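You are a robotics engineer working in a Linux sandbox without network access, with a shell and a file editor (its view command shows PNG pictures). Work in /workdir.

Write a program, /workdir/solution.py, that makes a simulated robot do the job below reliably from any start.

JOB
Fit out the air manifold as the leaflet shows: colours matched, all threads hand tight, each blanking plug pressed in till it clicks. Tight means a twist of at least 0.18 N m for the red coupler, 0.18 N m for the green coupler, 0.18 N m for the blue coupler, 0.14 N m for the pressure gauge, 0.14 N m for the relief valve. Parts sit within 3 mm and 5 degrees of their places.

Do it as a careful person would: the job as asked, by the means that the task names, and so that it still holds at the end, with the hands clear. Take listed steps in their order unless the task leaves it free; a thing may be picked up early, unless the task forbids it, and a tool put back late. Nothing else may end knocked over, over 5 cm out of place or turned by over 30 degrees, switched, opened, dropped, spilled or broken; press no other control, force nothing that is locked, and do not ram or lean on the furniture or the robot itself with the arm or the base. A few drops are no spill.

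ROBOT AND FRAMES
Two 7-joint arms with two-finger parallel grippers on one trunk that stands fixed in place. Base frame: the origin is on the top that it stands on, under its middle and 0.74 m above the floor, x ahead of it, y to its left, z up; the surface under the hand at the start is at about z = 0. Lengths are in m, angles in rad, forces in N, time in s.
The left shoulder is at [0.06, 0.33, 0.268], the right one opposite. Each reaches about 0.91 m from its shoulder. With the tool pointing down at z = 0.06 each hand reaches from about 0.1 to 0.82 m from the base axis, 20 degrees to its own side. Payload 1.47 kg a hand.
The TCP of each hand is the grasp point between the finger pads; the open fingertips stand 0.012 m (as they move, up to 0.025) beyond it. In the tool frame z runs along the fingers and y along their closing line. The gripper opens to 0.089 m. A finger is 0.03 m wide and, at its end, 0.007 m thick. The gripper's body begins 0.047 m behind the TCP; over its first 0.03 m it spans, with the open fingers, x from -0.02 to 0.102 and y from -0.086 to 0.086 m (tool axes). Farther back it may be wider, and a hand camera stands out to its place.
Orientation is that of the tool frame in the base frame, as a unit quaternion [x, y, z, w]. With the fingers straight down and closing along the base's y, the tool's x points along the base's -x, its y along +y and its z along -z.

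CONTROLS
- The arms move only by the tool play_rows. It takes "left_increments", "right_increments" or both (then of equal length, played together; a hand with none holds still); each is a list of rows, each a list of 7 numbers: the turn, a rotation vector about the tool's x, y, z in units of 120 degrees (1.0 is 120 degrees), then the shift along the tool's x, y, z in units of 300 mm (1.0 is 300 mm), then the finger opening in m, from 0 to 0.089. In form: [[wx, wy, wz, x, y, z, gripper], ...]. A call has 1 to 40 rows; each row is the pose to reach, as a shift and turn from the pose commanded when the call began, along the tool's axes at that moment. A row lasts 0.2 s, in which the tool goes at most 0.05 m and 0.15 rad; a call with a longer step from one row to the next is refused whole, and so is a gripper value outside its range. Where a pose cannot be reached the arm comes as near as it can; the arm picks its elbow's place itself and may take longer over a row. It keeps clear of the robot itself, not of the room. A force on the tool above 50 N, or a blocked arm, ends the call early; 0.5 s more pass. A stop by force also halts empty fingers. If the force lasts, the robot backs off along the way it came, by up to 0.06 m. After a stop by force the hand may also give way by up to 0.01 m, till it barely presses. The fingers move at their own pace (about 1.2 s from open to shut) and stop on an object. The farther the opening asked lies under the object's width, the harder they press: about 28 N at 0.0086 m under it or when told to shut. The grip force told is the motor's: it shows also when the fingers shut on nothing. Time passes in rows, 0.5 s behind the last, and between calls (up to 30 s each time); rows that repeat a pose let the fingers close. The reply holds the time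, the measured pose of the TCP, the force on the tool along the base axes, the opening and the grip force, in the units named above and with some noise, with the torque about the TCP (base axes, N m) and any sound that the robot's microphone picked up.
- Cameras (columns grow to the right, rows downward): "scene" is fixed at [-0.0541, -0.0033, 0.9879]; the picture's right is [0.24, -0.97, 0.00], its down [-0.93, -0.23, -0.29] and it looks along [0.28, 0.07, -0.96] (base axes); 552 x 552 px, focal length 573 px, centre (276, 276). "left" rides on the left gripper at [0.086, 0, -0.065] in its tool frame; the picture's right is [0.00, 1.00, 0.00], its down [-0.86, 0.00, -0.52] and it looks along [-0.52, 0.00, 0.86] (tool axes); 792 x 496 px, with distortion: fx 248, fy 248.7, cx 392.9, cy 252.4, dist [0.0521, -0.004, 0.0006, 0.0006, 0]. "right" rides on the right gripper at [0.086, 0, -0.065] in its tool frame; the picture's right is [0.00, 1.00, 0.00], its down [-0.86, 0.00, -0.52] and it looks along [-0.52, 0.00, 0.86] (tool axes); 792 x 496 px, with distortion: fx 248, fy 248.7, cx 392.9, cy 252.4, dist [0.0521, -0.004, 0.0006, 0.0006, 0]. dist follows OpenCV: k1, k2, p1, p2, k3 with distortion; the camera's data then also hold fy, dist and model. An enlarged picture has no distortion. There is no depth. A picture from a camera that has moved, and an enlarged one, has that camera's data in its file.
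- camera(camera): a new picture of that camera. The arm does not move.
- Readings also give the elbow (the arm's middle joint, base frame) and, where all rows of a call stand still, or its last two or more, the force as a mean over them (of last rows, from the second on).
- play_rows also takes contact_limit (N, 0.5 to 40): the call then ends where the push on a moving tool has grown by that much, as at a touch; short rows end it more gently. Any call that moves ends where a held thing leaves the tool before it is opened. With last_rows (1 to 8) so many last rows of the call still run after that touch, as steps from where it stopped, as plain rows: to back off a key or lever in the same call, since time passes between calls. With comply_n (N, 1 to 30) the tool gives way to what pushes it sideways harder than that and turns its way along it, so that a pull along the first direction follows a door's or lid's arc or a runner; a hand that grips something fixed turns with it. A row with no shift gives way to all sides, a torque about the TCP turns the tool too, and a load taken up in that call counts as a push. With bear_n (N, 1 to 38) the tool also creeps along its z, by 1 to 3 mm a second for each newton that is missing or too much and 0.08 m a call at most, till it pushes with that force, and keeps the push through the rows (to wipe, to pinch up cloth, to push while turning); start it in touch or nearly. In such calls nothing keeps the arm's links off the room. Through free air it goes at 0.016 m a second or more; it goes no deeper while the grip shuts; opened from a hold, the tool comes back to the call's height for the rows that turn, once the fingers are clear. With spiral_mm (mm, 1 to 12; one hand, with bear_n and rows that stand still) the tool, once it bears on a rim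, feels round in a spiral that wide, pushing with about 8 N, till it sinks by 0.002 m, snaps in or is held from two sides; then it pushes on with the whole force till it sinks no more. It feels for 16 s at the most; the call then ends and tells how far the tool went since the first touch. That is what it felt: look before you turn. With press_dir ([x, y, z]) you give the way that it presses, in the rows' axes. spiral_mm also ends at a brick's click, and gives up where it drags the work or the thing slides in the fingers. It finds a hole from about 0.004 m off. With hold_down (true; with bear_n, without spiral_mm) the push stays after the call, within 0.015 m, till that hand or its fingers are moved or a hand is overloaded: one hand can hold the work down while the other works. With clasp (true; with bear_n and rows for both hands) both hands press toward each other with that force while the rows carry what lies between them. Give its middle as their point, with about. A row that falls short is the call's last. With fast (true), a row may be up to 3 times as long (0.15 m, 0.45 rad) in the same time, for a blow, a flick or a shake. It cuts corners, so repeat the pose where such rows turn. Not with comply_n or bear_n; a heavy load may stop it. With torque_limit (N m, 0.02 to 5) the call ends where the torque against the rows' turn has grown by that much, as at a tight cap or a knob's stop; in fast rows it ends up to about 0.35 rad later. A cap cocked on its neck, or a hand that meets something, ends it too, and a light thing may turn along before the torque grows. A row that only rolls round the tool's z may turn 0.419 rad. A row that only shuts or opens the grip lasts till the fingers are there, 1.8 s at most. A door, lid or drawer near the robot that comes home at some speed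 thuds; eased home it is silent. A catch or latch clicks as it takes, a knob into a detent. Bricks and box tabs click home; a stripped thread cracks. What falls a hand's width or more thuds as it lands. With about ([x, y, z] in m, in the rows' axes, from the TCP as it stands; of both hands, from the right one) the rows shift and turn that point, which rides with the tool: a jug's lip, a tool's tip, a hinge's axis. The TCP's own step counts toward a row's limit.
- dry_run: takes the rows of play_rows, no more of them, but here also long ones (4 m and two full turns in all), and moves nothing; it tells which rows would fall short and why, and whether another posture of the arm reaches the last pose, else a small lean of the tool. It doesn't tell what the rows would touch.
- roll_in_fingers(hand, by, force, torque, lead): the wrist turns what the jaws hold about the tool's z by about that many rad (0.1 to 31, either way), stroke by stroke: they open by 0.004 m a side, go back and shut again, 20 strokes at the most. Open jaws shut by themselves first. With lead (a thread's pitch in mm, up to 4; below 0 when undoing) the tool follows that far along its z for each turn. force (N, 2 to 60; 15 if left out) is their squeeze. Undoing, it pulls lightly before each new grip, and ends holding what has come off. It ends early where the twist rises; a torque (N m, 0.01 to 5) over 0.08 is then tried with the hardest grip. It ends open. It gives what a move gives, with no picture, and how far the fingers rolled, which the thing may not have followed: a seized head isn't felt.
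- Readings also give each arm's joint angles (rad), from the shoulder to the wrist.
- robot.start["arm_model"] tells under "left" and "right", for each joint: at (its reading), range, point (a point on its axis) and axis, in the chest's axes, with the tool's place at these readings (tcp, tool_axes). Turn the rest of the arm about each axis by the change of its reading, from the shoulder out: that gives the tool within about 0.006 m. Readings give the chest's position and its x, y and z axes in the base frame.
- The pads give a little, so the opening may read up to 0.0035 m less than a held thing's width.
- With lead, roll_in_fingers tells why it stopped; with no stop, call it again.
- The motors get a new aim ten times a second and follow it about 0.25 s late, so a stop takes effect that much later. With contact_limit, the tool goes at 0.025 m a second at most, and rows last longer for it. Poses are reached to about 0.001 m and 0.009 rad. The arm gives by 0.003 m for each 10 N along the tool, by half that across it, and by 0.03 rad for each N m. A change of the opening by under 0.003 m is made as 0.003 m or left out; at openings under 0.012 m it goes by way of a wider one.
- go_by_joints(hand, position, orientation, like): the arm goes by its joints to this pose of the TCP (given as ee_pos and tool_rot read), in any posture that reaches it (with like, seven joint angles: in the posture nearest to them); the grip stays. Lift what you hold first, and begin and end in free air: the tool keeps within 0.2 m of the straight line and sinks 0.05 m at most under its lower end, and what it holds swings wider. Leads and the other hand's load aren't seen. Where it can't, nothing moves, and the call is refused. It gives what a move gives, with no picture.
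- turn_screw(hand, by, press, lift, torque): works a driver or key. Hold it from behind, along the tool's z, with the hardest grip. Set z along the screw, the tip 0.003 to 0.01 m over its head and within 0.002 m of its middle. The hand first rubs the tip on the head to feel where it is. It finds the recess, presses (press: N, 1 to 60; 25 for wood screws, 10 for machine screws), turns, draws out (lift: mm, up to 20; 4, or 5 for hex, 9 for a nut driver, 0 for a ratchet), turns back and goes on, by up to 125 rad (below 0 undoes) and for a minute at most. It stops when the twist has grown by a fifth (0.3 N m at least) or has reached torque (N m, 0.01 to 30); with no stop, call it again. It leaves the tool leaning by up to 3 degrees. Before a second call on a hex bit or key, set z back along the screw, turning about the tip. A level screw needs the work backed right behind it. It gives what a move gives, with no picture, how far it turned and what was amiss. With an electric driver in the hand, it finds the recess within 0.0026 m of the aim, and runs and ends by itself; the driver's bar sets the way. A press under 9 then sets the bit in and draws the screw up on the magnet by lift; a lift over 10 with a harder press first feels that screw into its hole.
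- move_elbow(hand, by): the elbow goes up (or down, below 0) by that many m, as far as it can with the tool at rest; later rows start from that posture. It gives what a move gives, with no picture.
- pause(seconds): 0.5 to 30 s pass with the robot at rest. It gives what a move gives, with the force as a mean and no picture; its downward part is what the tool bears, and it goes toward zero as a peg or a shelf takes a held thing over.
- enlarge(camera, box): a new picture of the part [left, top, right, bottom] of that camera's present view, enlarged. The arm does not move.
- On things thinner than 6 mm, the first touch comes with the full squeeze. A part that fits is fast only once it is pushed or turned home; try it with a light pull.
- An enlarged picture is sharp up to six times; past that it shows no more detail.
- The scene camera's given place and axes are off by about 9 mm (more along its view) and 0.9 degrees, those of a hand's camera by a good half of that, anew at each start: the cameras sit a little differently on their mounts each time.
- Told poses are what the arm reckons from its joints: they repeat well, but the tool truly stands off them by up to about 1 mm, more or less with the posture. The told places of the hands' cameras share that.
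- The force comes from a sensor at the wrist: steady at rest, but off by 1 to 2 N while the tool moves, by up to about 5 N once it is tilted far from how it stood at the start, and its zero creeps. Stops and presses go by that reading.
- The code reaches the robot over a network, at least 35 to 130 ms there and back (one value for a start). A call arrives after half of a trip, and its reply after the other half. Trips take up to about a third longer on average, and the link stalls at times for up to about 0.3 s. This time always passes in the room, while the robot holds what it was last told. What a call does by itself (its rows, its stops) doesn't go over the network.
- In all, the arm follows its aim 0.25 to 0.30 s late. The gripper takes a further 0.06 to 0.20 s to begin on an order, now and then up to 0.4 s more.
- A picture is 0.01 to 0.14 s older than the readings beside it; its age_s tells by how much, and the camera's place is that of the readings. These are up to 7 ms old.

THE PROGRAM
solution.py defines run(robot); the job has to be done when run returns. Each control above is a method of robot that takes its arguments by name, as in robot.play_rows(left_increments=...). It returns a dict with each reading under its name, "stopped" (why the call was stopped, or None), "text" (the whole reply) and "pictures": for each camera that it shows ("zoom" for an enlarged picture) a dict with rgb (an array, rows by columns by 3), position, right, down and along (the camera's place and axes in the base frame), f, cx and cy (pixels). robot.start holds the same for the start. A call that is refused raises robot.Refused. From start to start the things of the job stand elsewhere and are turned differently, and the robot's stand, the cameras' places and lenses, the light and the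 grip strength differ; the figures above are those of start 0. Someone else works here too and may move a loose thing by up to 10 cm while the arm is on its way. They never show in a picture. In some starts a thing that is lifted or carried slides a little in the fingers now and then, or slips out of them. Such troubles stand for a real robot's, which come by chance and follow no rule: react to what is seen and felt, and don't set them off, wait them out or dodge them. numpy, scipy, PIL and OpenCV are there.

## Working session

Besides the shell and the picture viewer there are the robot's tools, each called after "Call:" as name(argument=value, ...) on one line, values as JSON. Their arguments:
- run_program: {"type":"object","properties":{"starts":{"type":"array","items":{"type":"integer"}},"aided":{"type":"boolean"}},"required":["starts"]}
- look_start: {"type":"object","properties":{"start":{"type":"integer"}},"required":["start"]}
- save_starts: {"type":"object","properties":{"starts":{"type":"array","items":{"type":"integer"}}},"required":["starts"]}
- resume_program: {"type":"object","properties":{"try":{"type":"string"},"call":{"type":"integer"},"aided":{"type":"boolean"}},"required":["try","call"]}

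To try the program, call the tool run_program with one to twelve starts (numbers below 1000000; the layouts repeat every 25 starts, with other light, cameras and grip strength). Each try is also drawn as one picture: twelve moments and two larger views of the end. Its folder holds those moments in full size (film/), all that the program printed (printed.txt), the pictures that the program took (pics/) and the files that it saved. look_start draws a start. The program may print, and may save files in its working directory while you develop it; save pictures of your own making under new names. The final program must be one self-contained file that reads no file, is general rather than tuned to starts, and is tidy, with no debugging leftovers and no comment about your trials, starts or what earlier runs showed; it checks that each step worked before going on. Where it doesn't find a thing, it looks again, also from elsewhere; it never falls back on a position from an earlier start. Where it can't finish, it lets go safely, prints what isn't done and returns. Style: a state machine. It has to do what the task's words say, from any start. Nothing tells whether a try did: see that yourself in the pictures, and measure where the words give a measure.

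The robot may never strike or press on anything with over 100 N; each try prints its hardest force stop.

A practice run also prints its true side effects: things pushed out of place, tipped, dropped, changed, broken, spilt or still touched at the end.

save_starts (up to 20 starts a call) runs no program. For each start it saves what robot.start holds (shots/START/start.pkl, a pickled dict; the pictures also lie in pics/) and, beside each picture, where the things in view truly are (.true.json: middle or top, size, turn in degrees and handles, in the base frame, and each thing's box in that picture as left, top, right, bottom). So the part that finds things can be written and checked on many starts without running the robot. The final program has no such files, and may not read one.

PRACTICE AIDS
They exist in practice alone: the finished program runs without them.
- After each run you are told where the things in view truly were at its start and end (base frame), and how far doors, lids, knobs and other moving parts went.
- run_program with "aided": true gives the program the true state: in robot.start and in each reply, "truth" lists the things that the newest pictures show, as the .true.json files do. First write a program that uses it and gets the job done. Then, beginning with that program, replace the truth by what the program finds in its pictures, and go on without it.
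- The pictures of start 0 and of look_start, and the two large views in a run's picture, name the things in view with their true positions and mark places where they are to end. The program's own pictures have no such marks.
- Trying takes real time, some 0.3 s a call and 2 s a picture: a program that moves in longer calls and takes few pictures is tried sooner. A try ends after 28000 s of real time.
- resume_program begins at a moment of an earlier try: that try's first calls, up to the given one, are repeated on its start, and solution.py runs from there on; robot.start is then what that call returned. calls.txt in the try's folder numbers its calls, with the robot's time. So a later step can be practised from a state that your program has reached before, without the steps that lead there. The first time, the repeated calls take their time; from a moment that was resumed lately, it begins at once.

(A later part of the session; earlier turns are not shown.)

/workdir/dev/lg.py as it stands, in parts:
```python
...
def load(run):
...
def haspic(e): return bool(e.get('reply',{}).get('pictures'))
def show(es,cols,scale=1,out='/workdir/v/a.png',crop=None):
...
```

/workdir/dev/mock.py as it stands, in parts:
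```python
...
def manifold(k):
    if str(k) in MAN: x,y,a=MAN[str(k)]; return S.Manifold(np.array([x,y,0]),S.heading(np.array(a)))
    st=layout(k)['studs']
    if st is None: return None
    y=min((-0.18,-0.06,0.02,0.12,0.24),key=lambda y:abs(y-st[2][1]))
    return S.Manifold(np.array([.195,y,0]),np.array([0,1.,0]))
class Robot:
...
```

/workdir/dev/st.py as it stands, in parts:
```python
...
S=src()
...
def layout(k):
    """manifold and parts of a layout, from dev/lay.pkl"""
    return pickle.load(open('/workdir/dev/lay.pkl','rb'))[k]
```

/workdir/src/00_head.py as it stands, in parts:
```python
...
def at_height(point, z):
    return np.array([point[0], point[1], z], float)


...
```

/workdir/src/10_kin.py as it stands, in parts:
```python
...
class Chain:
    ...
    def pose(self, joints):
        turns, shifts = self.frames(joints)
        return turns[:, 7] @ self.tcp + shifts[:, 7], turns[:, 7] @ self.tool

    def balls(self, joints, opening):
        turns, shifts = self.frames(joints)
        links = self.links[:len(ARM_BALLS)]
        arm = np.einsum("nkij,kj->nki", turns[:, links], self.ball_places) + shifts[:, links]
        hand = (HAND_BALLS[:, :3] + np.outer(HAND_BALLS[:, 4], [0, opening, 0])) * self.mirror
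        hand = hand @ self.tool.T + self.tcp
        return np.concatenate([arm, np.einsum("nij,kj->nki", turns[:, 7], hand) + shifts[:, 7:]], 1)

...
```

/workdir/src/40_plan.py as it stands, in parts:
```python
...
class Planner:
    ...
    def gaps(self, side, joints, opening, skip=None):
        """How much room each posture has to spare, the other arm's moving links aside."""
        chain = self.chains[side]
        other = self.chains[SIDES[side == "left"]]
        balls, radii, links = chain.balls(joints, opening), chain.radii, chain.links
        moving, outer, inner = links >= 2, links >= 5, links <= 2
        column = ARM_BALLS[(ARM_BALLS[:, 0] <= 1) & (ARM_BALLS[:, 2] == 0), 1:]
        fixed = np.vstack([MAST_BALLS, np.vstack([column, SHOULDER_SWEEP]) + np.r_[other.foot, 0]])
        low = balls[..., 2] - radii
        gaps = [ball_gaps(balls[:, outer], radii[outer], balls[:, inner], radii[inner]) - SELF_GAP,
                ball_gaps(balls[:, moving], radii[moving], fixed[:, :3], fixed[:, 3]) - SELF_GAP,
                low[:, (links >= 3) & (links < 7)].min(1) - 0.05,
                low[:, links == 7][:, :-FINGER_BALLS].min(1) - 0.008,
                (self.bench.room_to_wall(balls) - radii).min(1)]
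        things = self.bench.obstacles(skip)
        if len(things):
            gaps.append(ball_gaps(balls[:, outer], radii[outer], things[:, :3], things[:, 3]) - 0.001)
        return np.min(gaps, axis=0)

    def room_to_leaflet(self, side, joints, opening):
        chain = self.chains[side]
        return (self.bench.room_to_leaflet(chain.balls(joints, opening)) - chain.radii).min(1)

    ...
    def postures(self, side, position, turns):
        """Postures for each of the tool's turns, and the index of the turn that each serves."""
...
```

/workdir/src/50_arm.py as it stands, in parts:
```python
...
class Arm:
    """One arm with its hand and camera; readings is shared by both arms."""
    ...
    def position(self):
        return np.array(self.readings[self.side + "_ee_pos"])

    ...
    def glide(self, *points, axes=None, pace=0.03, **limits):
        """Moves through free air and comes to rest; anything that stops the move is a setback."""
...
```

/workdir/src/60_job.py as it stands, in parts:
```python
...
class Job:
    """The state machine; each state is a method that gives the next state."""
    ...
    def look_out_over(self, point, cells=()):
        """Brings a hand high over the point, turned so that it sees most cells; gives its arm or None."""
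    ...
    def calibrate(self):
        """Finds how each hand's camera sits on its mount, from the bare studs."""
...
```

```bash
cd /workdir/dev; for f in shape.py lg.py st.py mock.py m1.py trace.py mk.sh e13.py prof.py ev.py calls.py tr.py rf.py; do echo "#### $f"; cat $f; done; ls ../runs | tail -70 | tr '\n' ' '; cat man.json | head -c 1500
```

```text
#### shape.py
from prof import *
from sol import norm, unit, heading, azimuth, at_height, UP, level_grid, edge_field, hue_of, colour_mask
import time
# from the top down: length, radius, bore radius (mm), material
PROFILES = {
 'sealing ring': ((4, 11.9, 6.8, 'pale'),),
 'coupler': ((4, 10.3, 4.2, 'brass'), (24, 13.4, 0, 'own'), (4, 10.3, 0, 'brass'), (14, 11.3, 6.5, 'brass')),
 'pressure gauge': ((4, 24.8, 21.4, 'pale'), (14, 24, 0, 'black'), (20, 10.5, 6.5, 'brass')),
 'relief valve': ((8, 8, 0, 'brass'), (4, 4, 0, 'pale'), (22, 11.2, 0, 'brass'), (14, 11.3, 6.5, 'brass')),
 'blanking plug': ((20, 8.9, 0, 'own'), (4, 7.5, 0, 'pale'), (15, 3.7, 0, 'pale')),
}
SHADES = np.array([[(k * 5 % 7) * 40, (k * 3 % 5) * 60, (k % 3) * 120] for k in range(16)], np.uint8)

def material_mask(rgb, material):
    if material in S.HUES: return colour_mask(rgb, material)
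    hue, strength, light = np.moveaxis(hue_of(cv2.GaussianBlur(rgb, (0, 0), 0.7)), -1, 0)
    if material == 'brass': return (hue > 15) & (hue < 70) & (strength + (hue - 30) / 60 > 0.68)
    if material == 'black': return light < 0.2
    return (strength < 0.3) & (light > 0.35)

def outline(profile, middle, axis, eye, step, half):
    """The part's faces as seen from the eye, drawn on the level plane through its middle; each has its number."""
    across = unit(np.cross(axis, UP if abs(axis[2]) < 0.99 else np.eye(3)[0]))
    spokes = heading(np.linspace(0, 2 * np.pi, 36, endpoint=False))[:, :2] @ [across, np.cross(axis, across)]
    ends = np.cumsum([0] + [p[0] for p in profile]) / 1000
    ends = ends[-1] / 2 - ends
    def circle(height, radius):
        points = middle + height * axis + radius / 1000 * spokes
        flat = eye + (points - eye) * (middle[2] - eye[2]) / (points[:, 2:] - eye[2])
        return np.int32(16 * ((flat - middle)[:, :2] / step + half))
    faces = np.zeros((2 * half + 1,) * 2, np.uint8)
    from_top = (eye - middle) @ axis > 0
    for k in range(len(profile))[::-1 if from_top else 1]:
        _, radius, bore, _ = profile[k]
        near, far = ends[k:k + 2][::1 if from_top else -1]
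        cv2.fillConvexPoly(faces, cv2.convexHull(np.vstack([circle(near, radius), circle(far, radius)])), 3 * k + 1, shift=4)
        cv2.fillConvexPoly(faces, circle(near, radius), 3 * k + 2, shift=4)
        if bore: cv2.fillConvexPoly(faces, circle(near, bore), 3 * k + 3, shift=4)
    return faces

class Patch:
    def __init__(s, view, profile, colour, near, reach, step):
        s.view, s.profile, s.near, s.step = view, profile, near, step
        s.half = int(0.036 / step)
        grid = level_grid(near, reach + s.half * step + 1e-9, step); rgb = view.sample(grid); seen = view.sees(grid, 4)
        s.grid = grid[s.half:-s.half, s.half:-s.half]
        e = edge_field(rgb) * seen
        s.materials = sorted({p[3] for p in profile})
        s.maps = np.float32(np.dstack([e.real, e.imag] + [material_mask(rgb, colour if m == 'own' else m) for m in s.materials]))
    def scores(s, axis, parts=False):
        faces = outline(s.profile, s.near, axis, s.view.position, s.step, s.half)
        e = edge_field(SHADES[faces]); e /= np.abs(e).sum()
        kinds = np.array([-1] + [m for p in s.profile for m in (s.materials.index(p[3]),) * 2 + (-1,)])[faces]
        area = (kinds >= 0).sum()
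        k = np.float32(np.dstack([e.real, e.imag] + [(kinds == i) * 0.5 / area for i in range(len(s.materials))]))
        out = [cv2.matchTemplate(s.maps[..., i].copy(), k[..., i].copy(), cv2.TM_CCORR) for i in range(k.shape[2])]
        return (out[0] + out[1], sum(out[2:])) if parts else sum(out)

def axis_of(tilt, az): return np.sin(tilt) * heading(np.array(az)) + np.cos(tilt) * UP
def rest(profile, tilt):
    ends = np.cumsum([0] + [p[0] for p in profile]); ends = ends - ends[-1] / 2
    return max(p[1] * abs(np.sin(tilt)) + e * np.cos(tilt) for k, p in enumerate(profile) for e in ends[k:k + 2]) / 1000
TILTS = {'sealing ring': (0, .45, .9, 1.57), 'pressure gauge': (0, .98, 1.57, np.pi)}
def coarse(views, name, colour, near, reach, step=0.0008):
    profile = PROFILES[name]; best = []
    for tilt in TILTS.get(name, (0, 1.57, np.pi)):
        ps = [Patch(v, profile, colour, at_height(near, 0.003 + rest(profile, tilt)), reach, step) for v in views]
        for az in np.arange(0, 2 * np.pi, np.pi / 15) if np.sin(tilt) > .01 else [0.]:
            sc = np.mean([p.scores(axis_of(tilt, az)) for p in ps], 0); k = np.unravel_index(sc.argmax(), sc.shape)
            best.append((sc[k], tilt, az, ps[0].grid[k]))
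    best.sort(key=lambda b: -b[0]); return best
def refine(views, name, colour, tilt, az, middle, step=0.0003):
    profile = PROFILES[name]
    def score(axis, middle):
        ps = [Patch(v, profile, colour, middle, 0.004, step) for v in views]
        sc = np.mean([p.scores(axis) for p in ps], 0); k = np.unravel_index(sc.argmax(), sc.shape)
        return sc[k], axis, ps[0].grid[k]
    best = score(axis_of(tilt, az), middle); sight = unit(np.mean([v.position for v in views], 0) - middle); n = 1
    for size in (4, 2, 1):
        while True:
            _, axis, middle = best
            a = unit(np.cross(axis, UP if abs(axis[2]) < 0.99 else np.eye(3)[0]))
            tries = [score(unit(axis + s * 0.03 * size * d), middle) for d in (a, np.cross(a, axis)) for s in (-1, 1)]
            tries += [score(axis, middle + s * 0.0008 * size * sight) for s in (-1, 1)]; n += 6
            t = max(tries, key=lambda t: t[0])
            if t[0] <= best[0] + 1e-3: break
            best = t
    return best + (n,)
def kind_of(t): return [k for k in PROFILES if k in t['name']][0], next((c for c in S.COLOURS if c in t['name']), None)
if __name__ == '__main__':
    for run in sys.argv[1:]:
        log = load(run); ns = [e['n'] for e in log if e['tag'].startswith('close') and haspic(e)]
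        for a, b in zip(ns[::2], ns[1::2]):
            (v1, t), (v2, _) = getv(run, a), getv(run, b); name, colour = kind_of(t); c = np.array(t['centre']); t0 = time.time()
            cs = coarse([v1, v2], name, colour, c + [0.005, -0.004, 0], 0.02); s, tilt, az, m = cs[0]; t1 = time.time()
            rival = max(x[0] for x in cs if axis_of(*x[1:3]) @ axis_of(tilt, az) < 0.7)
            s2, axis, m2, n = refine([v1, v2], name, colour, tilt, az, m)
            print(a, t['name'][:14].ljust(14), f"true tilt {t['tilt']:3} yaw {(t['yaw']+90)%180:4.0f} | coarse {s:.2f} rival {rival:.2f} tilt {np.degrees(tilt):3.0f} | fine {s2:.2f} tilt {np.degrees(np.arccos(axis[2])):4.0f} az {np.degrees(azimuth(axis))%180:4.0f} err", ((m2 - c) * 1e3).round(1), f'{t1-t0:.1f}s {time.time()-t1:.1f}s', flush=True)
#### lg.py
import pickle,sys,glob,numpy as np,json,os
from PIL import Image,ImageDraw
from sheet import sheet
def src():
    import types
    m=types.ModuleType('sol'); sys.modules['sol']=m
    code=''.join(open(f).read() for f in sorted(glob.glob('/workdir/src/*.py')))
    exec(compile(code,'sol','exec'),m.__dict__); return m
def load(run):
    if not run.startswith('/'): run='/workdir/runs/'+run
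    log=pickle.load(open(run+'/log.pkl','rb'))
    files=[f for f in sorted(glob.glob(run+'/pics/*.png'),key=lambda f:int(os.path.basename(f).split('_')[0])) if not os.path.basename(f).startswith('000')]
    ps=[p for e in log for p in e.get('reply',{}).get('pictures',{}).values()]
    files=files[len(files)-len(ps):]
    assert len(ps)==len(files),(len(ps),len(files))
    for p,f in zip(ps,files): p['file']=f
    return log
def pic(e):
    c,p=next(iter(e['reply']['pictures'].items())); p=dict(p); p['rgb']=np.array(Image.open(p['file']).convert('RGB')); return p
def haspic(e): return bool(e.get('reply',{}).get('pictures'))
def show(es,cols,scale=1,out='/workdir/v/a.png',crop=None):
    ims=[]
    for e in es:
        im=Image.fromarray(pic(e)['rgb'])
        if crop: im=im.crop(crop)
        if scale!=1: im=im.resize((int(im.width*scale),int(im.height*scale)),Image.LANCZOS)
        ImageDraw.Draw(im).text((3,3),f"{e['n']} {e['tag']}",fill=(255,255,0)); ims.append(im)
    sheet(ims,cols,out)
#### st.py
from lg import *
S=src()
np.set_printoptions(precision=3,suppress=True,linewidth=200)
def state(run,n=None):
    log=load(run); k=int(run.split('start')[1])%25
    start=pickle.load(open(f'/workdir/shots/{k}/start.pkl','rb'))
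    rd=dict(start)
    for e in log:
        if n is not None and e['n']>n: break
        rd.update({k:v for k,v in e.get('reply',{}).items() if k.startswith(('left','right','truth'))})
    return start,rd,log
def layout(k):
    """manifold and parts of a layout, from dev/lay.pkl"""
    return pickle.load(open('/workdir/dev/lay.pkl','rb'))[k]
#### mock.py
"""kinematic stand-in for the robot: tests choices and routes without the simulator"""
from st import *
import time,json
from scipy.spatial.transform import Rotation as R
MAN=json.load(open('/workdir/dev/man.json')) if os.path.exists('/workdir/dev/man.json') else {}
def manifold(k):
    if str(k) in MAN: x,y,a=MAN[str(k)]; return S.Manifold(np.array([x,y,0]),S.heading(np.array(a)))
    st=layout(k)['studs']
    if st is None: return None
    y=min((-0.18,-0.06,0.02,0.12,0.24),key=lambda y:abs(y-st[2][1]))
    return S.Manifold(np.array([.195,y,0]),np.array([0,1.,0]))
class Robot:
    class Refused(Exception): pass
    def __init__(s,k):
        s.start=pickle.load(open(f'/workdir/shots/{k}/start.pkl','rb')); s.ch={d:S.Chain(s.start,d) for d in S.SIDES}
        s.q={d:np.array(s.start[d+'_joint angles']) for d in S.SIDES}; s.w={d:0.089 for d in S.SIDES}; s.n=0; s.minapart=9; s.pose={d:tuple(a[0] for a in s.ch[d].pose(s.q[d])) for d in S.SIDES}
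    def reply(s,d):
        s.n+=1; (p,),(A,)=s.ch[d].pose(s.q[d]); o=S.SIDES[d=='left']
        s.minapart=min(s.minapart,S.ball_gaps(s.ch[d].balls(s.q[d],s.w[d]),s.ch[d].radii,s.ch[o].balls(s.q[o],s.w[o])[0],s.ch[o].radii)[0])
        return {'text':'','stopped':None,d+'_ee_pos':p,d+'_tool_rot':R.from_matrix(A).as_quat(),d+'_joint angles':s.q[d].copy(),d+'_grip_width':s.w[d]}
    def go_by_joints(s,hand,position,orientation,like):
        s.q[hand]=np.array(like); s.pose[hand]=np.array(position),R.from_quat(orientation).as_matrix(); return s.reply(hand)
    def play_rows(s,**kw):
        d='left' if 'left_increments' in kw else 'right'; p,A=s.pose[d]
        for r in kw[d+'_increments'][::2]+kw[d+'_increments'][-1:]:
            g=p+A@r[3:6]*.3,A@R.from_rotvec(np.array(r[:3])*S.ROW_TURN).as_matrix(); s.q[d]=s.ch[d].solve(*g,s.q[d],6)[0][0]; s.w[d]=r[6]
        s.pose[d]=g; return s.reply(d)
def parts(k):
    out=[]
    for name,c in layout(k)['parts']:
        kind=[x for x in S.KINDS if x.name in name]
        if kind: out.append(S.Part(kind[0],next((x for x in S.COLOURS if x in name),None),S.at_height(c,kind[0].heights[0])))
    return out
#### m1.py
from mock import *
def trial(k):
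    M=manifold(k)
    if M is None: return
    r=Robot(k); J=S.Job(r); t0=time.time(); out=[]
    try:
        for arm in J.arms.values(): arm.glide(S.at_height(arm.position,max(arm.position[2],S.LOOKOUT_HEIGHT)))
        J.bench.manifold=M; J.look_out_over(M.middle)
        S.Arm.look_closely=lambda *a:None; S.find_parts=lambda *a:[]
        S.fit_mount=lambda *a:(np.zeros(6),M,0); out.append('cal'); J.calibrate(); out.append('sur'); J.survey()
        J.bench.loose=parts(k)
        while J.choose() is S.State.GRASP:
            kind=J.step.kind; arm=J.arms[J.pick.side]; out.append(f"{J.pick.side[0]}{'F'*J.pick.flipped}{S.LEANS.index(J.pick.lean) or ''}:{J.pick.cost+J.place.cost:.0f}")
            J.make_way(arm,J.pick,J.place); arm.grip(kind.width+0.018); J.travel(J.pick); arm.glide(*J.pick.places[1:]); J.bench.forget(J.part); J.rise(arm)
            J.travel(J.place,loaded=True); arm.glide(*J.place.places[1:]); J.bench.port_tops[J.step.port]=max(kind.seated,J.bench.port_tops[J.step.port]); J.rise(arm); J.step.done=True
    except S.Setback as e: out.append('SETBACK '+str(e))
    print(k,' '.join(out[2:] or out),f'| apart {r.minapart:.3f} calls {r.n} {time.time()-t0:.0f}s',flush=True)
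for k in map(int,sys.argv[1:]): trial(k)
#### trace.py

# ---- development tracing
def _traced(name):
    f = getattr(Job, name)
    def g(self, *a, **k):
        SPY.tag = f"{name} {self.step.port + ' ' + self.step.kind.name if self.step else ''}"; t = time.process_time(); n = SPY.n
        if name == 'grasp' and (self.pick.flipped or self.pick.lean): print(f'[{n}] {self.step}: {self.pick.side} flip={self.pick.flipped} lean={self.pick.lean} cost={self.pick.cost:.1f}+{self.place.cost:.1f}')
        r = f(self, *a, **k)
        if name == 'survey':
            if len(self.bench.loose) != 11: print('found', len(self.bench.loose))
            for p in self.bench.loose:
                ts = [t for t in SPY.truth or [] if p.kind.name in t['name'] and (p.colour or '') in t['name']]
                e = min([norm((np.array(t['centre']) - p.top)[:2]) for t in ts], default=0)
                if e > 0.003: print('   off', p.kind.name, p.colour, p.top, e)
        return r
    setattr(Job, name, g)
for _s in State:
    if hasattr(Job, _s.name.lower()): _traced(_s.name.lower())
#### mk.sh
#!/bin/bash
# mk.sh [driver]: builds solution.py; with a driver, that replaces the job
cd /workdir
if [ "$1" = final ]; then cat src/*.py > solution.py; else cat src/*.py $@ dev/wrap.py > solution.py; fi
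python3 -m py_compile solution.py
#### e13.py

def run(robot):
    """drops every part somewhere and photographs where it lands"""
    J = Job(robot); J.orient(); J.calibrate(); J.survey(); rng = np.random.default_rng(int(robot.start['left_ee_pos'][0]*1e4))
    M = J.bench.manifold
    pickle.dump(dict(M=(M.middle, M.along), mounts={s: a.mount for s, a in J.arms.items()}), open('state.pkl', 'wb'))
    for step in J.steps[::-1]:
        for s in J.steps: s.done = s is not step
        try:
            if J.choose() is not State.GRASP: print('skip', step); continue
            if J.grasp() is not State.CARRY: print('skip2', step); continue
            arm = J.arm; SPY.tag = 'drop ' + str(step)
            u = rng.choice([0, 0, 0.3, 0.6, 0.8, 1])
            a, b = arm.position, J.place.places[0]
            if u: arm.swing(arm.joints + u * (J.place.postures[0] - arm.joints))
            arm.opening = min(0.089, step.kind.width + 0.01)
            arm.play(arm.rows_along([arm.aim[0] + rng.normal(0, 0.02, 3) * [1, 1, 0]], pace=0.01))
            robot.pause(seconds=2)
            print(step, 'dropped at', arm.position)
        except Setback as e:
            print(step, e); arm = J.arm; arm.grip(0.06); J.rise(arm)
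    J.step = None; J.bench.loose = []
    SPY.tag = 'tiles'
    for along in (0.3, 0, -0.29): J.scan(M.middle + along * M.along + 0.06 * M.back, 3)
    seen = {}
    for e in SPY.log:
        if e['tag'] == 'tiles':
            for t in e.get('reply', {}).get('truth', []):
                if any(k.name in t['name'] for k in KINDS): seen[t['name'], tuple(np.round(t['centre'], 2))] = t
    for t in seen.values():
        c = np.array(t['centre']); print(t['name'], c, 'tilt', t['tilt'], 'yaw', t['yaw'])
        try:
            st = J.best_station(J.planner.clear_of_shoulders(at_height(c, 0.16), 0.2), roll=0.9)
            if st is None or c[2] < -0.01: continue
            arm = J.travel(st); arm.grip(0.089); SPY.tag = 'close ' + t['name']
            for turn in (-0.8, 0.8):
                arm.glide(st.places[-1], axes=tool_down(st.yaw + turn)); arm.look_closely(c, 0.045)
            J.rise(arm); SPY.tag = ''
        except Setback as e: print(e)
#### prof.py
from st import *
import cv2
def getv(run,n):
    log=load(run); e=[e for e in log if e['n']==n and haspic(e)][0]; d=pickle.load(open(f'/workdir/runs/{run}/state.pkl','rb'))
    v=S.View(pic(e),d['mounts'][e['kw']['camera']]); ts=[t for t in e['reply']['truth'] if t['name']==e['tag'][6:]]
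    return v,min(ts,key=lambda t:np.linalg.norm(v.project(t['centre'])-v.size/2))
if __name__=='__main__':
  ims=[]
  for run,n in (('024_start35',300),('024_start35',314),('024_start35',352),('024_start25',322),('024_start25',336),('024_start25',350)):
    v,t=getv(run,n); c=np.array(t['centre']); best=None
    # the axis: the direction of most edges
    g=S.level_grid(c,0.008,0.0001); a=np.angle(S.edge_field(v.sample(g)).sum())/2+np.pi/2
    u=S.heading(np.array(a)); w=np.cross(S.unit(v.position-c),u); w=S.unit(w)
    s,r=np.meshgrid(np.arange(-300,301)*1e-4,np.arange(-170,171)*1e-4)
    im=Image.fromarray(v.sample(c+s[...,None]*u+r[...,None]*w)); d=ImageDraw.Draw(im)
    for k in range(-30,31,2):
        d.line([(300+10*k,0),(300+10*k,18 if k%10==0 else 8)],fill=(255,255,255))
        if abs(k)<17: d.line([(0,170+10*k),(18 if k%10==0 else 8,170+10*k)],fill=(255,255,255))
    print(t['name'],t['yaw'],np.degrees(a),'cam',(v.position-c)@u,(v.position-c)[2]); ims.append(im)
  sheet(ims,2,'/workdir/v/a.png')
#### ev.py
"""events from the truth in a log: slides, drops, moves"""
from lg import *
from scipy.spatial.transform import Rotation as R
np.set_printoptions(precision=0,suppress=True,linewidth=250)
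def events(run):
    log=load(run); st={}; last={}; rel0=None; out=[]
    for e in log:
        r=e.get('reply')
        if not r: continue
        st.update({k:v for k,v in r.items() if k.startswith(('left','right'))})
        kw=e['kw']; side=kw.get('hand') or kw.get('camera') or ('left' if 'left_increments' in kw else 'right')
        if r.get('stopped') and 'force on the tool changed' not in r['stopped'] and 'sank' not in r['stopped'] and 'twist' not in r['stopped']: out.append(f"{e['n']} {e['tag']} STOP {r['stopped'][:100]}")
        for l in r['text'].split('\n'):
            if l.startswith('heard') and 'snap' not in l: out.append(f"{e['n']} {e['tag']} {l}")
        if side=='scene' or side+'_ee_pos' not in st: continue
        p=np.array(st[side+'_ee_pos']); A=R.from_quat(st[side+'_tool_rot']).as_matrix()
        T=r.get('truth',[])
        near=[t for t in T if np.linalg.norm(np.array(t['centre'])-p)<0.045 and 'board' not in t['name'] and 'manifold' not in t['name']]
        near.sort(key=lambda t:np.linalg.norm(np.array(t['centre'])-p))
        held=near[0] if near and abs(st[side+'_grip_width']-near[0]['size'][0])<0.004 and e['tag'].startswith(('grasp','carry')) else None
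        if held:
            rel=(np.array(held['centre'])-p)@A*1e3
            if rel0 is None: rel0=rel; t0=held['tilt']
            elif np.linalg.norm(rel-rel0)>1.8 or abs(held['tilt']-t0)>2: out.append(f"{e['n']} {e['tag']} SLIDE {rel-rel0} tilt {held['tilt']}"); rel0=rel; t0=held['tilt']
        elif not e['tag'].startswith('carry'): rel0=None
        for t in T:
            c=np.array(t['centre'])
            if c[2]>0.04 and 'board' not in t['name'] and 'leaflet' not in t['name'] and 'can' not in t['name'] or t is held: continue
            olds=last.setdefault(t['name'],[])
            if not any(np.linalg.norm(c-o)<0.004 for o in olds):
                if e['n']>45 and (len(olds)>={'sealing ring':3,'parts board':2}.get(t['name'],1)): out.append(f"{e['n']} {e['tag']} NEW PLACE {t['name']} {c*1e3} tilt {t['tilt']} hand {p*1e3}")
                olds.append(c)
    return out
if __name__=='__main__':
    for run in sorted(glob.glob('/workdir/runs/'+sys.argv[1]+'*')):
        for l in events(run)[:int(sys.argv[2]) if len(sys.argv)>2 else 12]: print(run.split('start')[1],'|',l)
#### calls.py
from lg import *
import re
from scipy.spatial.transform import Rotation as R
np.set_printoptions(precision=1,suppress=True,linewidth=250)
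log=load(sys.argv[1]); pat=sys.argv[2]; 
def short(r): return ' | '.join(l for l in r['text'].split('\n') if not l.startswith(('left','right','chest','clock')) or 'went' in l)
for e in log:
    if (re.fullmatch(r'\d+-\d+',pat) and int(pat.split('-')[0])<=e['n']<=int(pat.split('-')[1])) or re.search(pat,e['tag']):
        kw=e['kw']; r=e.get('reply')
        if e['name'] in('enlarge','camera'):
            if len(sys.argv)>3: print(e['n'],e['name'],e['tag'])
            continue
        side=kw.get('hand') or ('left' if 'left_increments' in kw else 'right')
        k={a:b for a,b in kw.items() if a not in('hand','left_increments','right_increments','orientation','like','position','press_dir')}
        rows=kw.get(side+'_increments')
        print(e['n'],e['tag'][:12],side[0],e['name'][:6],k or '',(len(rows),np.array(rows[-1][3:6])*300,rows[-1][6]) if rows and 0 else (f'{len(rows)}r {np.array(rows[-1][3:6])*300}' if rows else ''),end=' ')
        if r is None: print('REFUSED',e['refused']); continue
        if side+'_ee_pos' in r: print('->',np.array(r[side+'_ee_pos'])*1e3,'F',np.array(r[side+'_force']),'w',round(r[side+'_grip_width']*1e3,1),'t',r['clock'],short(r).replace('the force on the tool changed by as much as was asked','CONTACT').split('; the commanded')[0][:170])
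        else: print(short(r)[:150])
#### tr.py
from lg import *
np.set_printoptions(precision=1,suppress=True,linewidth=250)
log=load(sys.argv[1]); a,b=map(int,sys.argv[2].split('-')); name=sys.argv[3]
side=None;pos={}
for e in log:
    r=e.get('reply')
    if not r: continue
    for s in('left','right'):
        if s+'_ee_pos' in r: pos[s]=np.array(r[s+'_ee_pos'])
    kw=e['kw']; side=kw.get('hand') or kw.get('camera') or ('left' if 'left_increments' in kw else 'right')
    if a<=e['n']<=b:
        for t in r.get('truth',[]):
            if name in t['name']: print(e['n'],e['name'][:6],e['tag'][:8],np.array(t['centre'])*1e3,'tilt',t['tilt'],'yaw',t['yaw'],'rel',(np.array(t['centre'])-pos.get(side,0))*1e3)
#### rf.py
from st import *
for run in sorted(glob.glob('/workdir/runs/'+sys.argv[1]+'*')):
    run=os.path.basename(run); start,rd,log=state(run)
    ch={s:S.Chain(start,s) for s in S.SIDES}; b=S.Bench(); P=S.Planner(ch,b); rd=dict(start); prev=-9
    for e in log:
        if 'refused' in e:
            if e['n']==prev and len(sys.argv)<3: continue
            prev=e['n']
            s=e['kw']['hand']; o=S.SIDES[s=='left']; q=np.array(rd[s+'_joint angles']); g=np.array(e['kw']['like']); qo=np.array(rd[o+'_joint angles'])
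            ob=ch[o].balls(qo,.04)[0],ch[o].radii; leg=np.linspace(q,g,5)
            print(run[-7:],e['n'],e['tag'][:12],s,np.array(rd[s+'_ee_pos']),'->',np.array(e['kw']['position']),'other',np.array(rd[o+'_ee_pos']),'apart',S.ball_gaps(ch[s].balls(leg,.04),ch[s].radii,*ob),'gaps',P.gaps(s,leg,.04)); print('    ',q,g)
        rd.update({k:v for k,v in e.get('reply',{}).items() if k.startswith(('left','right'))})
003_start5 004_start5 005_start0 006_start0 007_start0 008_start6 009_start1 010_start0 011_start0 012_start0 013_start0 013_start3 013_start4 014_start0 015_start0 016_start0 017_start0 018_start0 019_start0 020_start0 021_start0 021_start3 021_start4 022_start0 022_start10 022_start13 022_start16 022_start17 022_start18 022_start3 022_start4 023_start1 023_start11 023_start12 023_start2 023_start23 023_start5 023_start6 023_start7 023_start8 023_start9 024_start25 024_start29 024_start35 024_start41 {"1": [0.2628319230445284, -0.2093496614667379, 2.36357880733512]}
```

```bash
cd /workdir/dev; cat wrap.py; cat > /tmp/t.py <<'E'
from mock import *
k=1; M=manifold(k); r=Robot(k); J=S.Job(r)
for arm in J.arms.values(): arm.glide(S.at_height(arm.position,max(arm.position[2],S.LOOKOUT_HEIGHT)))
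J.bench.manifold=M; J.look_out_over(M.middle)
S.Arm.look_closely=lambda *a:None; S.find_parts=lambda *a:[]
tr=J.travel
def travel(st,loaded=False):
    print('travel',st.side,st.places[0],st.postures[0],'cost',st.cost)
    try: return tr(st,loaded)
    finally: print({s:(a.position,a.joints) for s,a in J.arms.items()})
J.travel=travel
fr=J.follow_route
def f(arm,goal,loaded=False):
    ok=fr(arm,goal,loaded); print('  route',arm.side,goal,arm.chain.pose(goal)[0][0],ok); return ok
J.follow_route=f
J.calibrate()
E
OMP_NUM_THREADS=1 PYTHONPATH=. python3 /tmp/t.py 2>&1 | tail -30
```

```text
# ---- development logging
import pickle, time, traceback, sys
np.set_printoptions(precision=4, suppress=True, linewidth=200)
class Spy:
    def __init__(s, robot):
        s.r = robot; s.start = robot.start; s.Refused = robot.Refused; s.log = []; s.n = 0; s.tag = ''; s.clock = 0; s.truth = robot.start.get('truth')
    def __getattr__(s, name):
        def call(**kw):
            try: r = getattr(s.r, name)(**kw)
            except s.Refused as e:
                s.log.append(dict(n=s.n, name=name, kw=kw, refused=str(e), tag=s.tag)); raise
            s.n += 1; s.clock = r.get('clock', s.clock)
            d = {k: v for k, v in r.items() if k != 'pictures'}
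            d['pictures'] = {c: {a: b for a, b in p.items() if a != 'rgb'} for c, p in r['pictures'].items()}
            s.log.append(dict(n=s.n, name=name, kw=kw, reply=d, tag=s.tag))
            return r
        return call
    def save(s): pickle.dump(s.log, open('log.pkl', 'wb'))
def short(r): return ' | '.join(l for l in r['text'].split('\n') if not l.startswith(('left_','right_','chest','clock')))
_run = run
def run(robot):
    global SPY
    SPY = Spy(robot)
    try: _run(SPY)
    except Exception: traceback.print_exc(file=sys.stdout)
    finally: SPY.save()
Traceback (most recent call last):
  File "/tmp/t.py", line 1, in <module>
    from mock import *
  File "/workdir/dev/mock.py", line 2, in <module>
    from st import *
  File "/workdir/dev/st.py", line 2, in <module>
    S=src()
  File "/workdir/dev/lg.py", line 8, in src
    exec(compile(code,'sol','exec'),m.__dict__); return m
    ~~~~^^^^^^^^^^^^^^^^^^^^^^^^^^^^^^^^^^^^^^^
  File "sol", line 6, in <module>
ModuleNotFoundError: No module named 'cv2'
```

Call:
look_start(start=1)

```text
clock: 0.0
left_ee_pos: [0.4617, -0.0239, 0.3338]
left_tool_rot: [0.0, 1.0, 0.0, -0.001]
left_force: [0.0, 0.0, 0.0]
left_ft_torque: [0.0, 0.0, 0.0]
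left_grip_width: 0.0889
left_grip_force: 0.0
left_joint angles: [0.667, 0.202, 0.065, 1.489, -0.012, 1.452, -2.412]
left_elbow: [0.145, 0.2589, 0.5449]
right_ee_pos: [0.3941, -0.5047, 0.3305]
right_tool_rot: [-0.001, 1.0, -0.001, 0.0]
right_force: [0.0, 0.0, 0.0]
right_ft_torque: [0.0, 0.0, 0.0]
right_grip_width: 0.0889
right_grip_force: 0.1
right_joint angles: [-1.073, -0.4, 0.482, 2.091, 0.183, 1.41, 2.484]
right_elbow: [0.0469, -0.2561, 0.5559]
chest position: [-0.0001, -0.0001, 0.268]
chest axes: [[1.0, -0.0002, 0.0], [0.0002, 1.0, 0.0], [0.0, 0.0, 1.0]]
pictures: runs/025_start1/pics/000_scene.png, runs/025_start1/pics/000_right.png, runs/025_start1/pics/000_left.png
```

```bash
cd /workdir/dev; echo $PYTHONPATH; cp /tmp/t.py t4.py; OMP_NUM_THREADS=1 python3 t4.py 2>&1 | tail -30
```

```text
travel left [ 0.202 -0.079  0.195] [ 1.237 -0.084  0.     2.234 -0.     0.992 -1.276] cost 4.404822222602798
  route right [ 0.31  -0.907  0.     2.48  -0.     1.569  2.422] [ 0.269 -0.263  0.32 ] True
  route left [ 1.237 -0.084  0.     2.234 -0.     0.992 -1.276] [ 0.202 -0.079  0.195] True
{'left': (array([ 0.202, -0.079,  0.195]), array([ 1.237, -0.084,  0.   ,  2.234, -0.   ,  0.992, -1.276])), 'right': (array([ 0.269, -0.263,  0.32 ]), array([ 0.31 , -0.907,  0.   ,  2.48 , -0.   ,  1.569,  2.422]))}
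travel right [ 0.352 -0.297  0.195] [ 0.113 -0.588 -0.     2.668 -0.     1.062  1.369] cost 0.09240139291267195
  route right [ 0.113 -0.588 -0.     2.668 -0.     1.062  1.369] [ 0.352 -0.297  0.195] True
{'left': (array([ 0.221, -0.136,  0.195]), array([ 1.283,  0.109, -0.048,  2.008,  0.006,  1.024, -1.281])), 'right': (array([ 0.352, -0.297,  0.195]), array([ 0.113, -0.588, -0.   ,  2.668, -0.   ,  1.062,  1.369]))}
```

View /workdir/runs/025_start1/pics/000_scene.png

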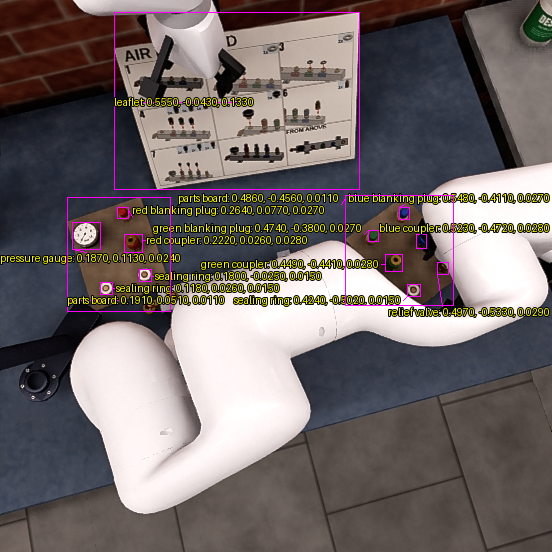

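```bash
cd /workdir/dev; OMP_NUM_THREADS=1 python3 m1.py 1 2>&1 | tail -30; python3 - <<'E'
from st import *
for k in (1,14,21): 
    L=layout(k); print(k,{a:(b if a!='parts' else [(n[:12],np.round(c[:2],3)) for n,c in b]) for a,b in L.items()})
E
```

```text
1 SETBACK no free way for the right arm | apart 0.033 calls 21 4s
1 {'studs': None, 'parts': [('sealing ring', array([0.118, 0.026])), ('sealing ring', array([ 0.18 , -0.025])), ('sealing ring', array([ 0.424, -0.502])), ('red coupler', array([0.222, 0.026])), ('red blanking', array([0.264, 0.077])), ('green couple', array([ 0.449, -0.441])), ('green blanki', array([ 0.474, -0.38 ])), ('blue coupler', array([ 0.523, -0.472])), ('blue blankin', array([ 0.548, -0.411])), ('pressure gau', array([0.187, 0.113])), ('relief valve', array([ 0.497, -0.533]))]}
14 {'studs': None, 'parts': [('sealing ring', array([0.078, 0.179])), ('sealing ring', array([0.077, 0.099])), ('sealing ring', array([ 0.21 , -0.445])), ('red coupler', array([0.143, 0.098])), ('red blanking', array([0.209, 0.098])), ('green couple', array([ 0.262, -0.404])), ('green blanki', array([ 0.314, -0.363])), ('blue coupler', array([ 0.312, -0.467])), ('blue blankin', array([ 0.363, -0.426])), ('pressure gau', array([0.189, 0.18 ])), ('relief valve', array([ 0.26 , -0.507]))]}
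21 {'studs': None, 'parts': [('sealing ring', array([0.278, 0.602])), ('sealing ring', array([0.235, 0.535])), ('sealing ring', array([ 0.144, -0.003])), ('red coupler', array([0.29 , 0.499])), ('red blanking', array([0.346, 0.463])), ('green couple', array([ 0.205, -0.03 ])), ('green blanki', array([ 0.265, -0.058])), ('blue coupler', array([ 0.171, -0.103])), ('blue blankin', array([ 0.231, -0.131])), ('pressure gau', array([0.372, 0.544])), ('relief valve', array([ 0.111, -0.076]))]}
```

```bash
cd /workdir/dev; echo "print('SURVEY'); J.survey()" >> t4.py; OMP_NUM_THREADS=1 python3 t4.py 2>&1 | sed -n '/SURVEY/,$p' | cut -c1-260 | head -30
```

```text
SURVEY
travel right [0.216 0.104 0.34 ] [ 1.225 -0.059  0.     1.786 -0.     1.414 -0.031] cost 0.20429450893900755
  route right [ 1.225 -0.059  0.     1.786 -0.     1.414 -0.031] [0.216 0.104 0.34 ] False
  route right [ 1.225 -0.059  0.     1.786 -0.     1.414 -0.031] [0.216 0.104 0.34 ] False
{'left': (array([ 0.221, -0.136,  0.195]), array([ 1.283,  0.109, -0.048,  2.008,  0.006,  1.024, -1.281])), 'right': (array([ 0.411, -0.29 ,  0.195]), array([ 0.1  , -0.354,  0.012,  2.494,  0.005,  1.002,  1.365]))}
Traceback (most recent call last):
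  File "/workdir/dev/t4.py", line 17, in <module>
    print('SURVEY'); J.survey()
                     ~~~~~~~~^^
  File "sol", line 1026, in survey
  File "sol", line 964, in scan
  File "sol", line 953, in look_out_over
  File "/workdir/dev/t4.py", line 9, in travel
    try: return tr(st,loaded)
                ~~^^^^^^^^^^^
  File "sol", line 930, in travel
sol.Setback: no free way for the right arm
```

```bash
cd /workdir && python3 - <<'E'
import re
p='src/40_plan.py'; s=open(p).read()
s=s.replace("""        chain = self.chains[side]
        return (self.bench.room_to_leaflet(chain.balls(joints, opening)) - chain.radii).min(1)""","""        chain = self.chains[side]
        return (self.bench.room_to_leaflet(chain.balls(joints, opening)) - chain.radii)[:, chain.links >= 3].min(1)""")
open(p,'w').write(s)
E
cd dev; OMP_NUM_THREADS=1 python3 m1.py 1 2>&1 | tail -3; cat > t5.py <<'E'
from st import *
run=sys.argv[1]; log=load(run)
es=[]
for i,e in enumerate(log):
    if haspic(e) and e['tag'].startswith('carry') and not (i+1<len(log) and haspic(log[i+1]) and log[i+1]['tag']==e['tag']): es.append(e)
es=[es[k] for k in (0,1,3,4,6,7,8,9,10) if k<len(es)]
show(es,3,0.55)
E
python3 t5.py 022_start0
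```

```text
1 SETBACK no free way for the right arm | apart 0.036 calls 29 6s
```

View /workdir/v/a.png

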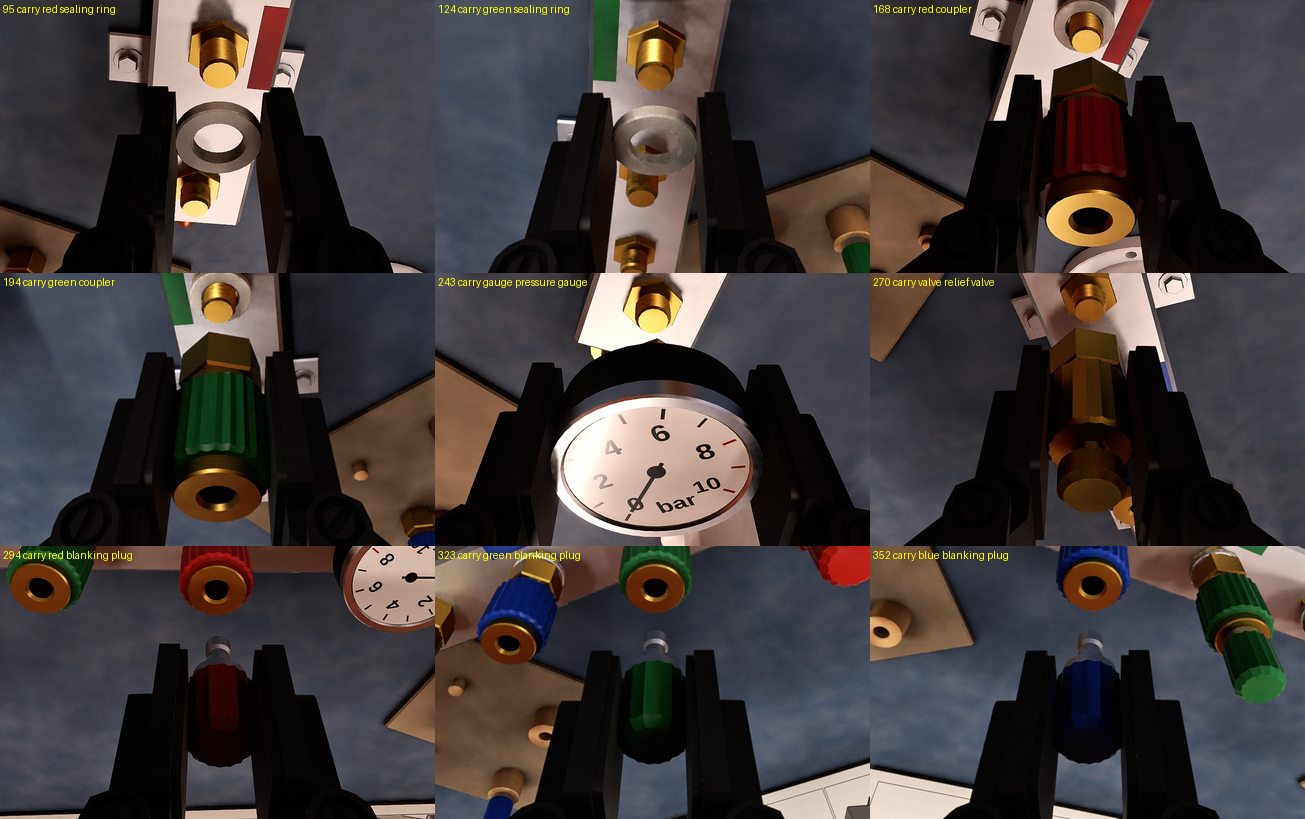

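```bash
cd /workdir/dev; OMP_NUM_THREADS=1 python3 t4.py 2>&1 | sed -n '/SURVEY/,$p' | cut -c1-260 | head -30
```

```text
SURVEY
travel left [0.216 0.104 0.34 ] [ 0.965 -0.696 -0.     2.317 -0.     1.52   2.222] cost 0.16068317472920815
  route left [ 0.965 -0.696 -0.     2.317 -0.     1.52   2.222] [0.216 0.104 0.34 ] True
{'left': (array([0.216, 0.104, 0.34 ]), array([ 0.965, -0.696, -0.   ,  2.317, -0.   ,  1.52 ,  2.222])), 'right': (array([ 0.411, -0.29 ,  0.195]), array([ 0.1  , -0.354,  0.012,  2.494,  0.005,  1.002,  1.365]))}
travel right [-0.109 -0.214  0.34 ] [ 2.538 -0.944 -0.     2.435 -0.     1.65   0.444] cost 0.18696415230223787
  route right [ 2.538 -0.944 -0.     2.435 -0.     1.65   0.444] [-0.109 -0.214  0.34 ] True
{'left': (array([0.216, 0.104, 0.34 ]), array([ 0.965, -0.696, -0.   ,  2.317, -0.   ,  1.52 ,  2.222])), 'right': (array([-0.109, -0.214,  0.34 ]), array([ 2.538, -0.944, -0.   ,  2.435, -0.   ,  1.65 ,  0.444]))}
travel right [ 0.512 -0.37   0.34 ] [-0.089 -0.086  0.     1.816 -0.     1.412  0.33 ] cost 0.19180312669089744
  route left [ 0.31  -0.818 -0.     2.201 -0.     1.759  2.222] [0.27  0.263 0.4  ] True
  route right [-0.089 -0.086  0.     1.816 -0.     1.412  0.33 ] [ 0.512 -0.37   0.34 ] False
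  route right [-0.089 -0.086  0.     1.816 -0.     1.412  0.33 ] [ 0.512 -0.37   0.34 ] False
{'left': (array([0.27 , 0.263, 0.4  ]), array([ 0.31 , -0.818, -0.   ,  2.201, -0.   ,  1.759,  2.222])), 'right': (array([-0.109, -0.214,  0.34 ]), array([ 2.538, -0.944, -0.   ,  2.435, -0.   ,  1.65 ,  0.444]))}
Traceback (most recent call last):
  File "/workdir/dev/t4.py", line 17, in <module>
    print('SURVEY'); J.survey()
                     ~~~~~~~~^^
  File "sol", line 1026, in survey
  File "sol", line 964, in scan
  File "sol", line 953, in look_out_over
  File "/workdir/dev/t4.py", line 9, in travel
    try: return tr(st,loaded)
                ~~^^^^^^^^^^^
  File "sol", line 930, in travel
sol.Setback: no free way for the right arm
```

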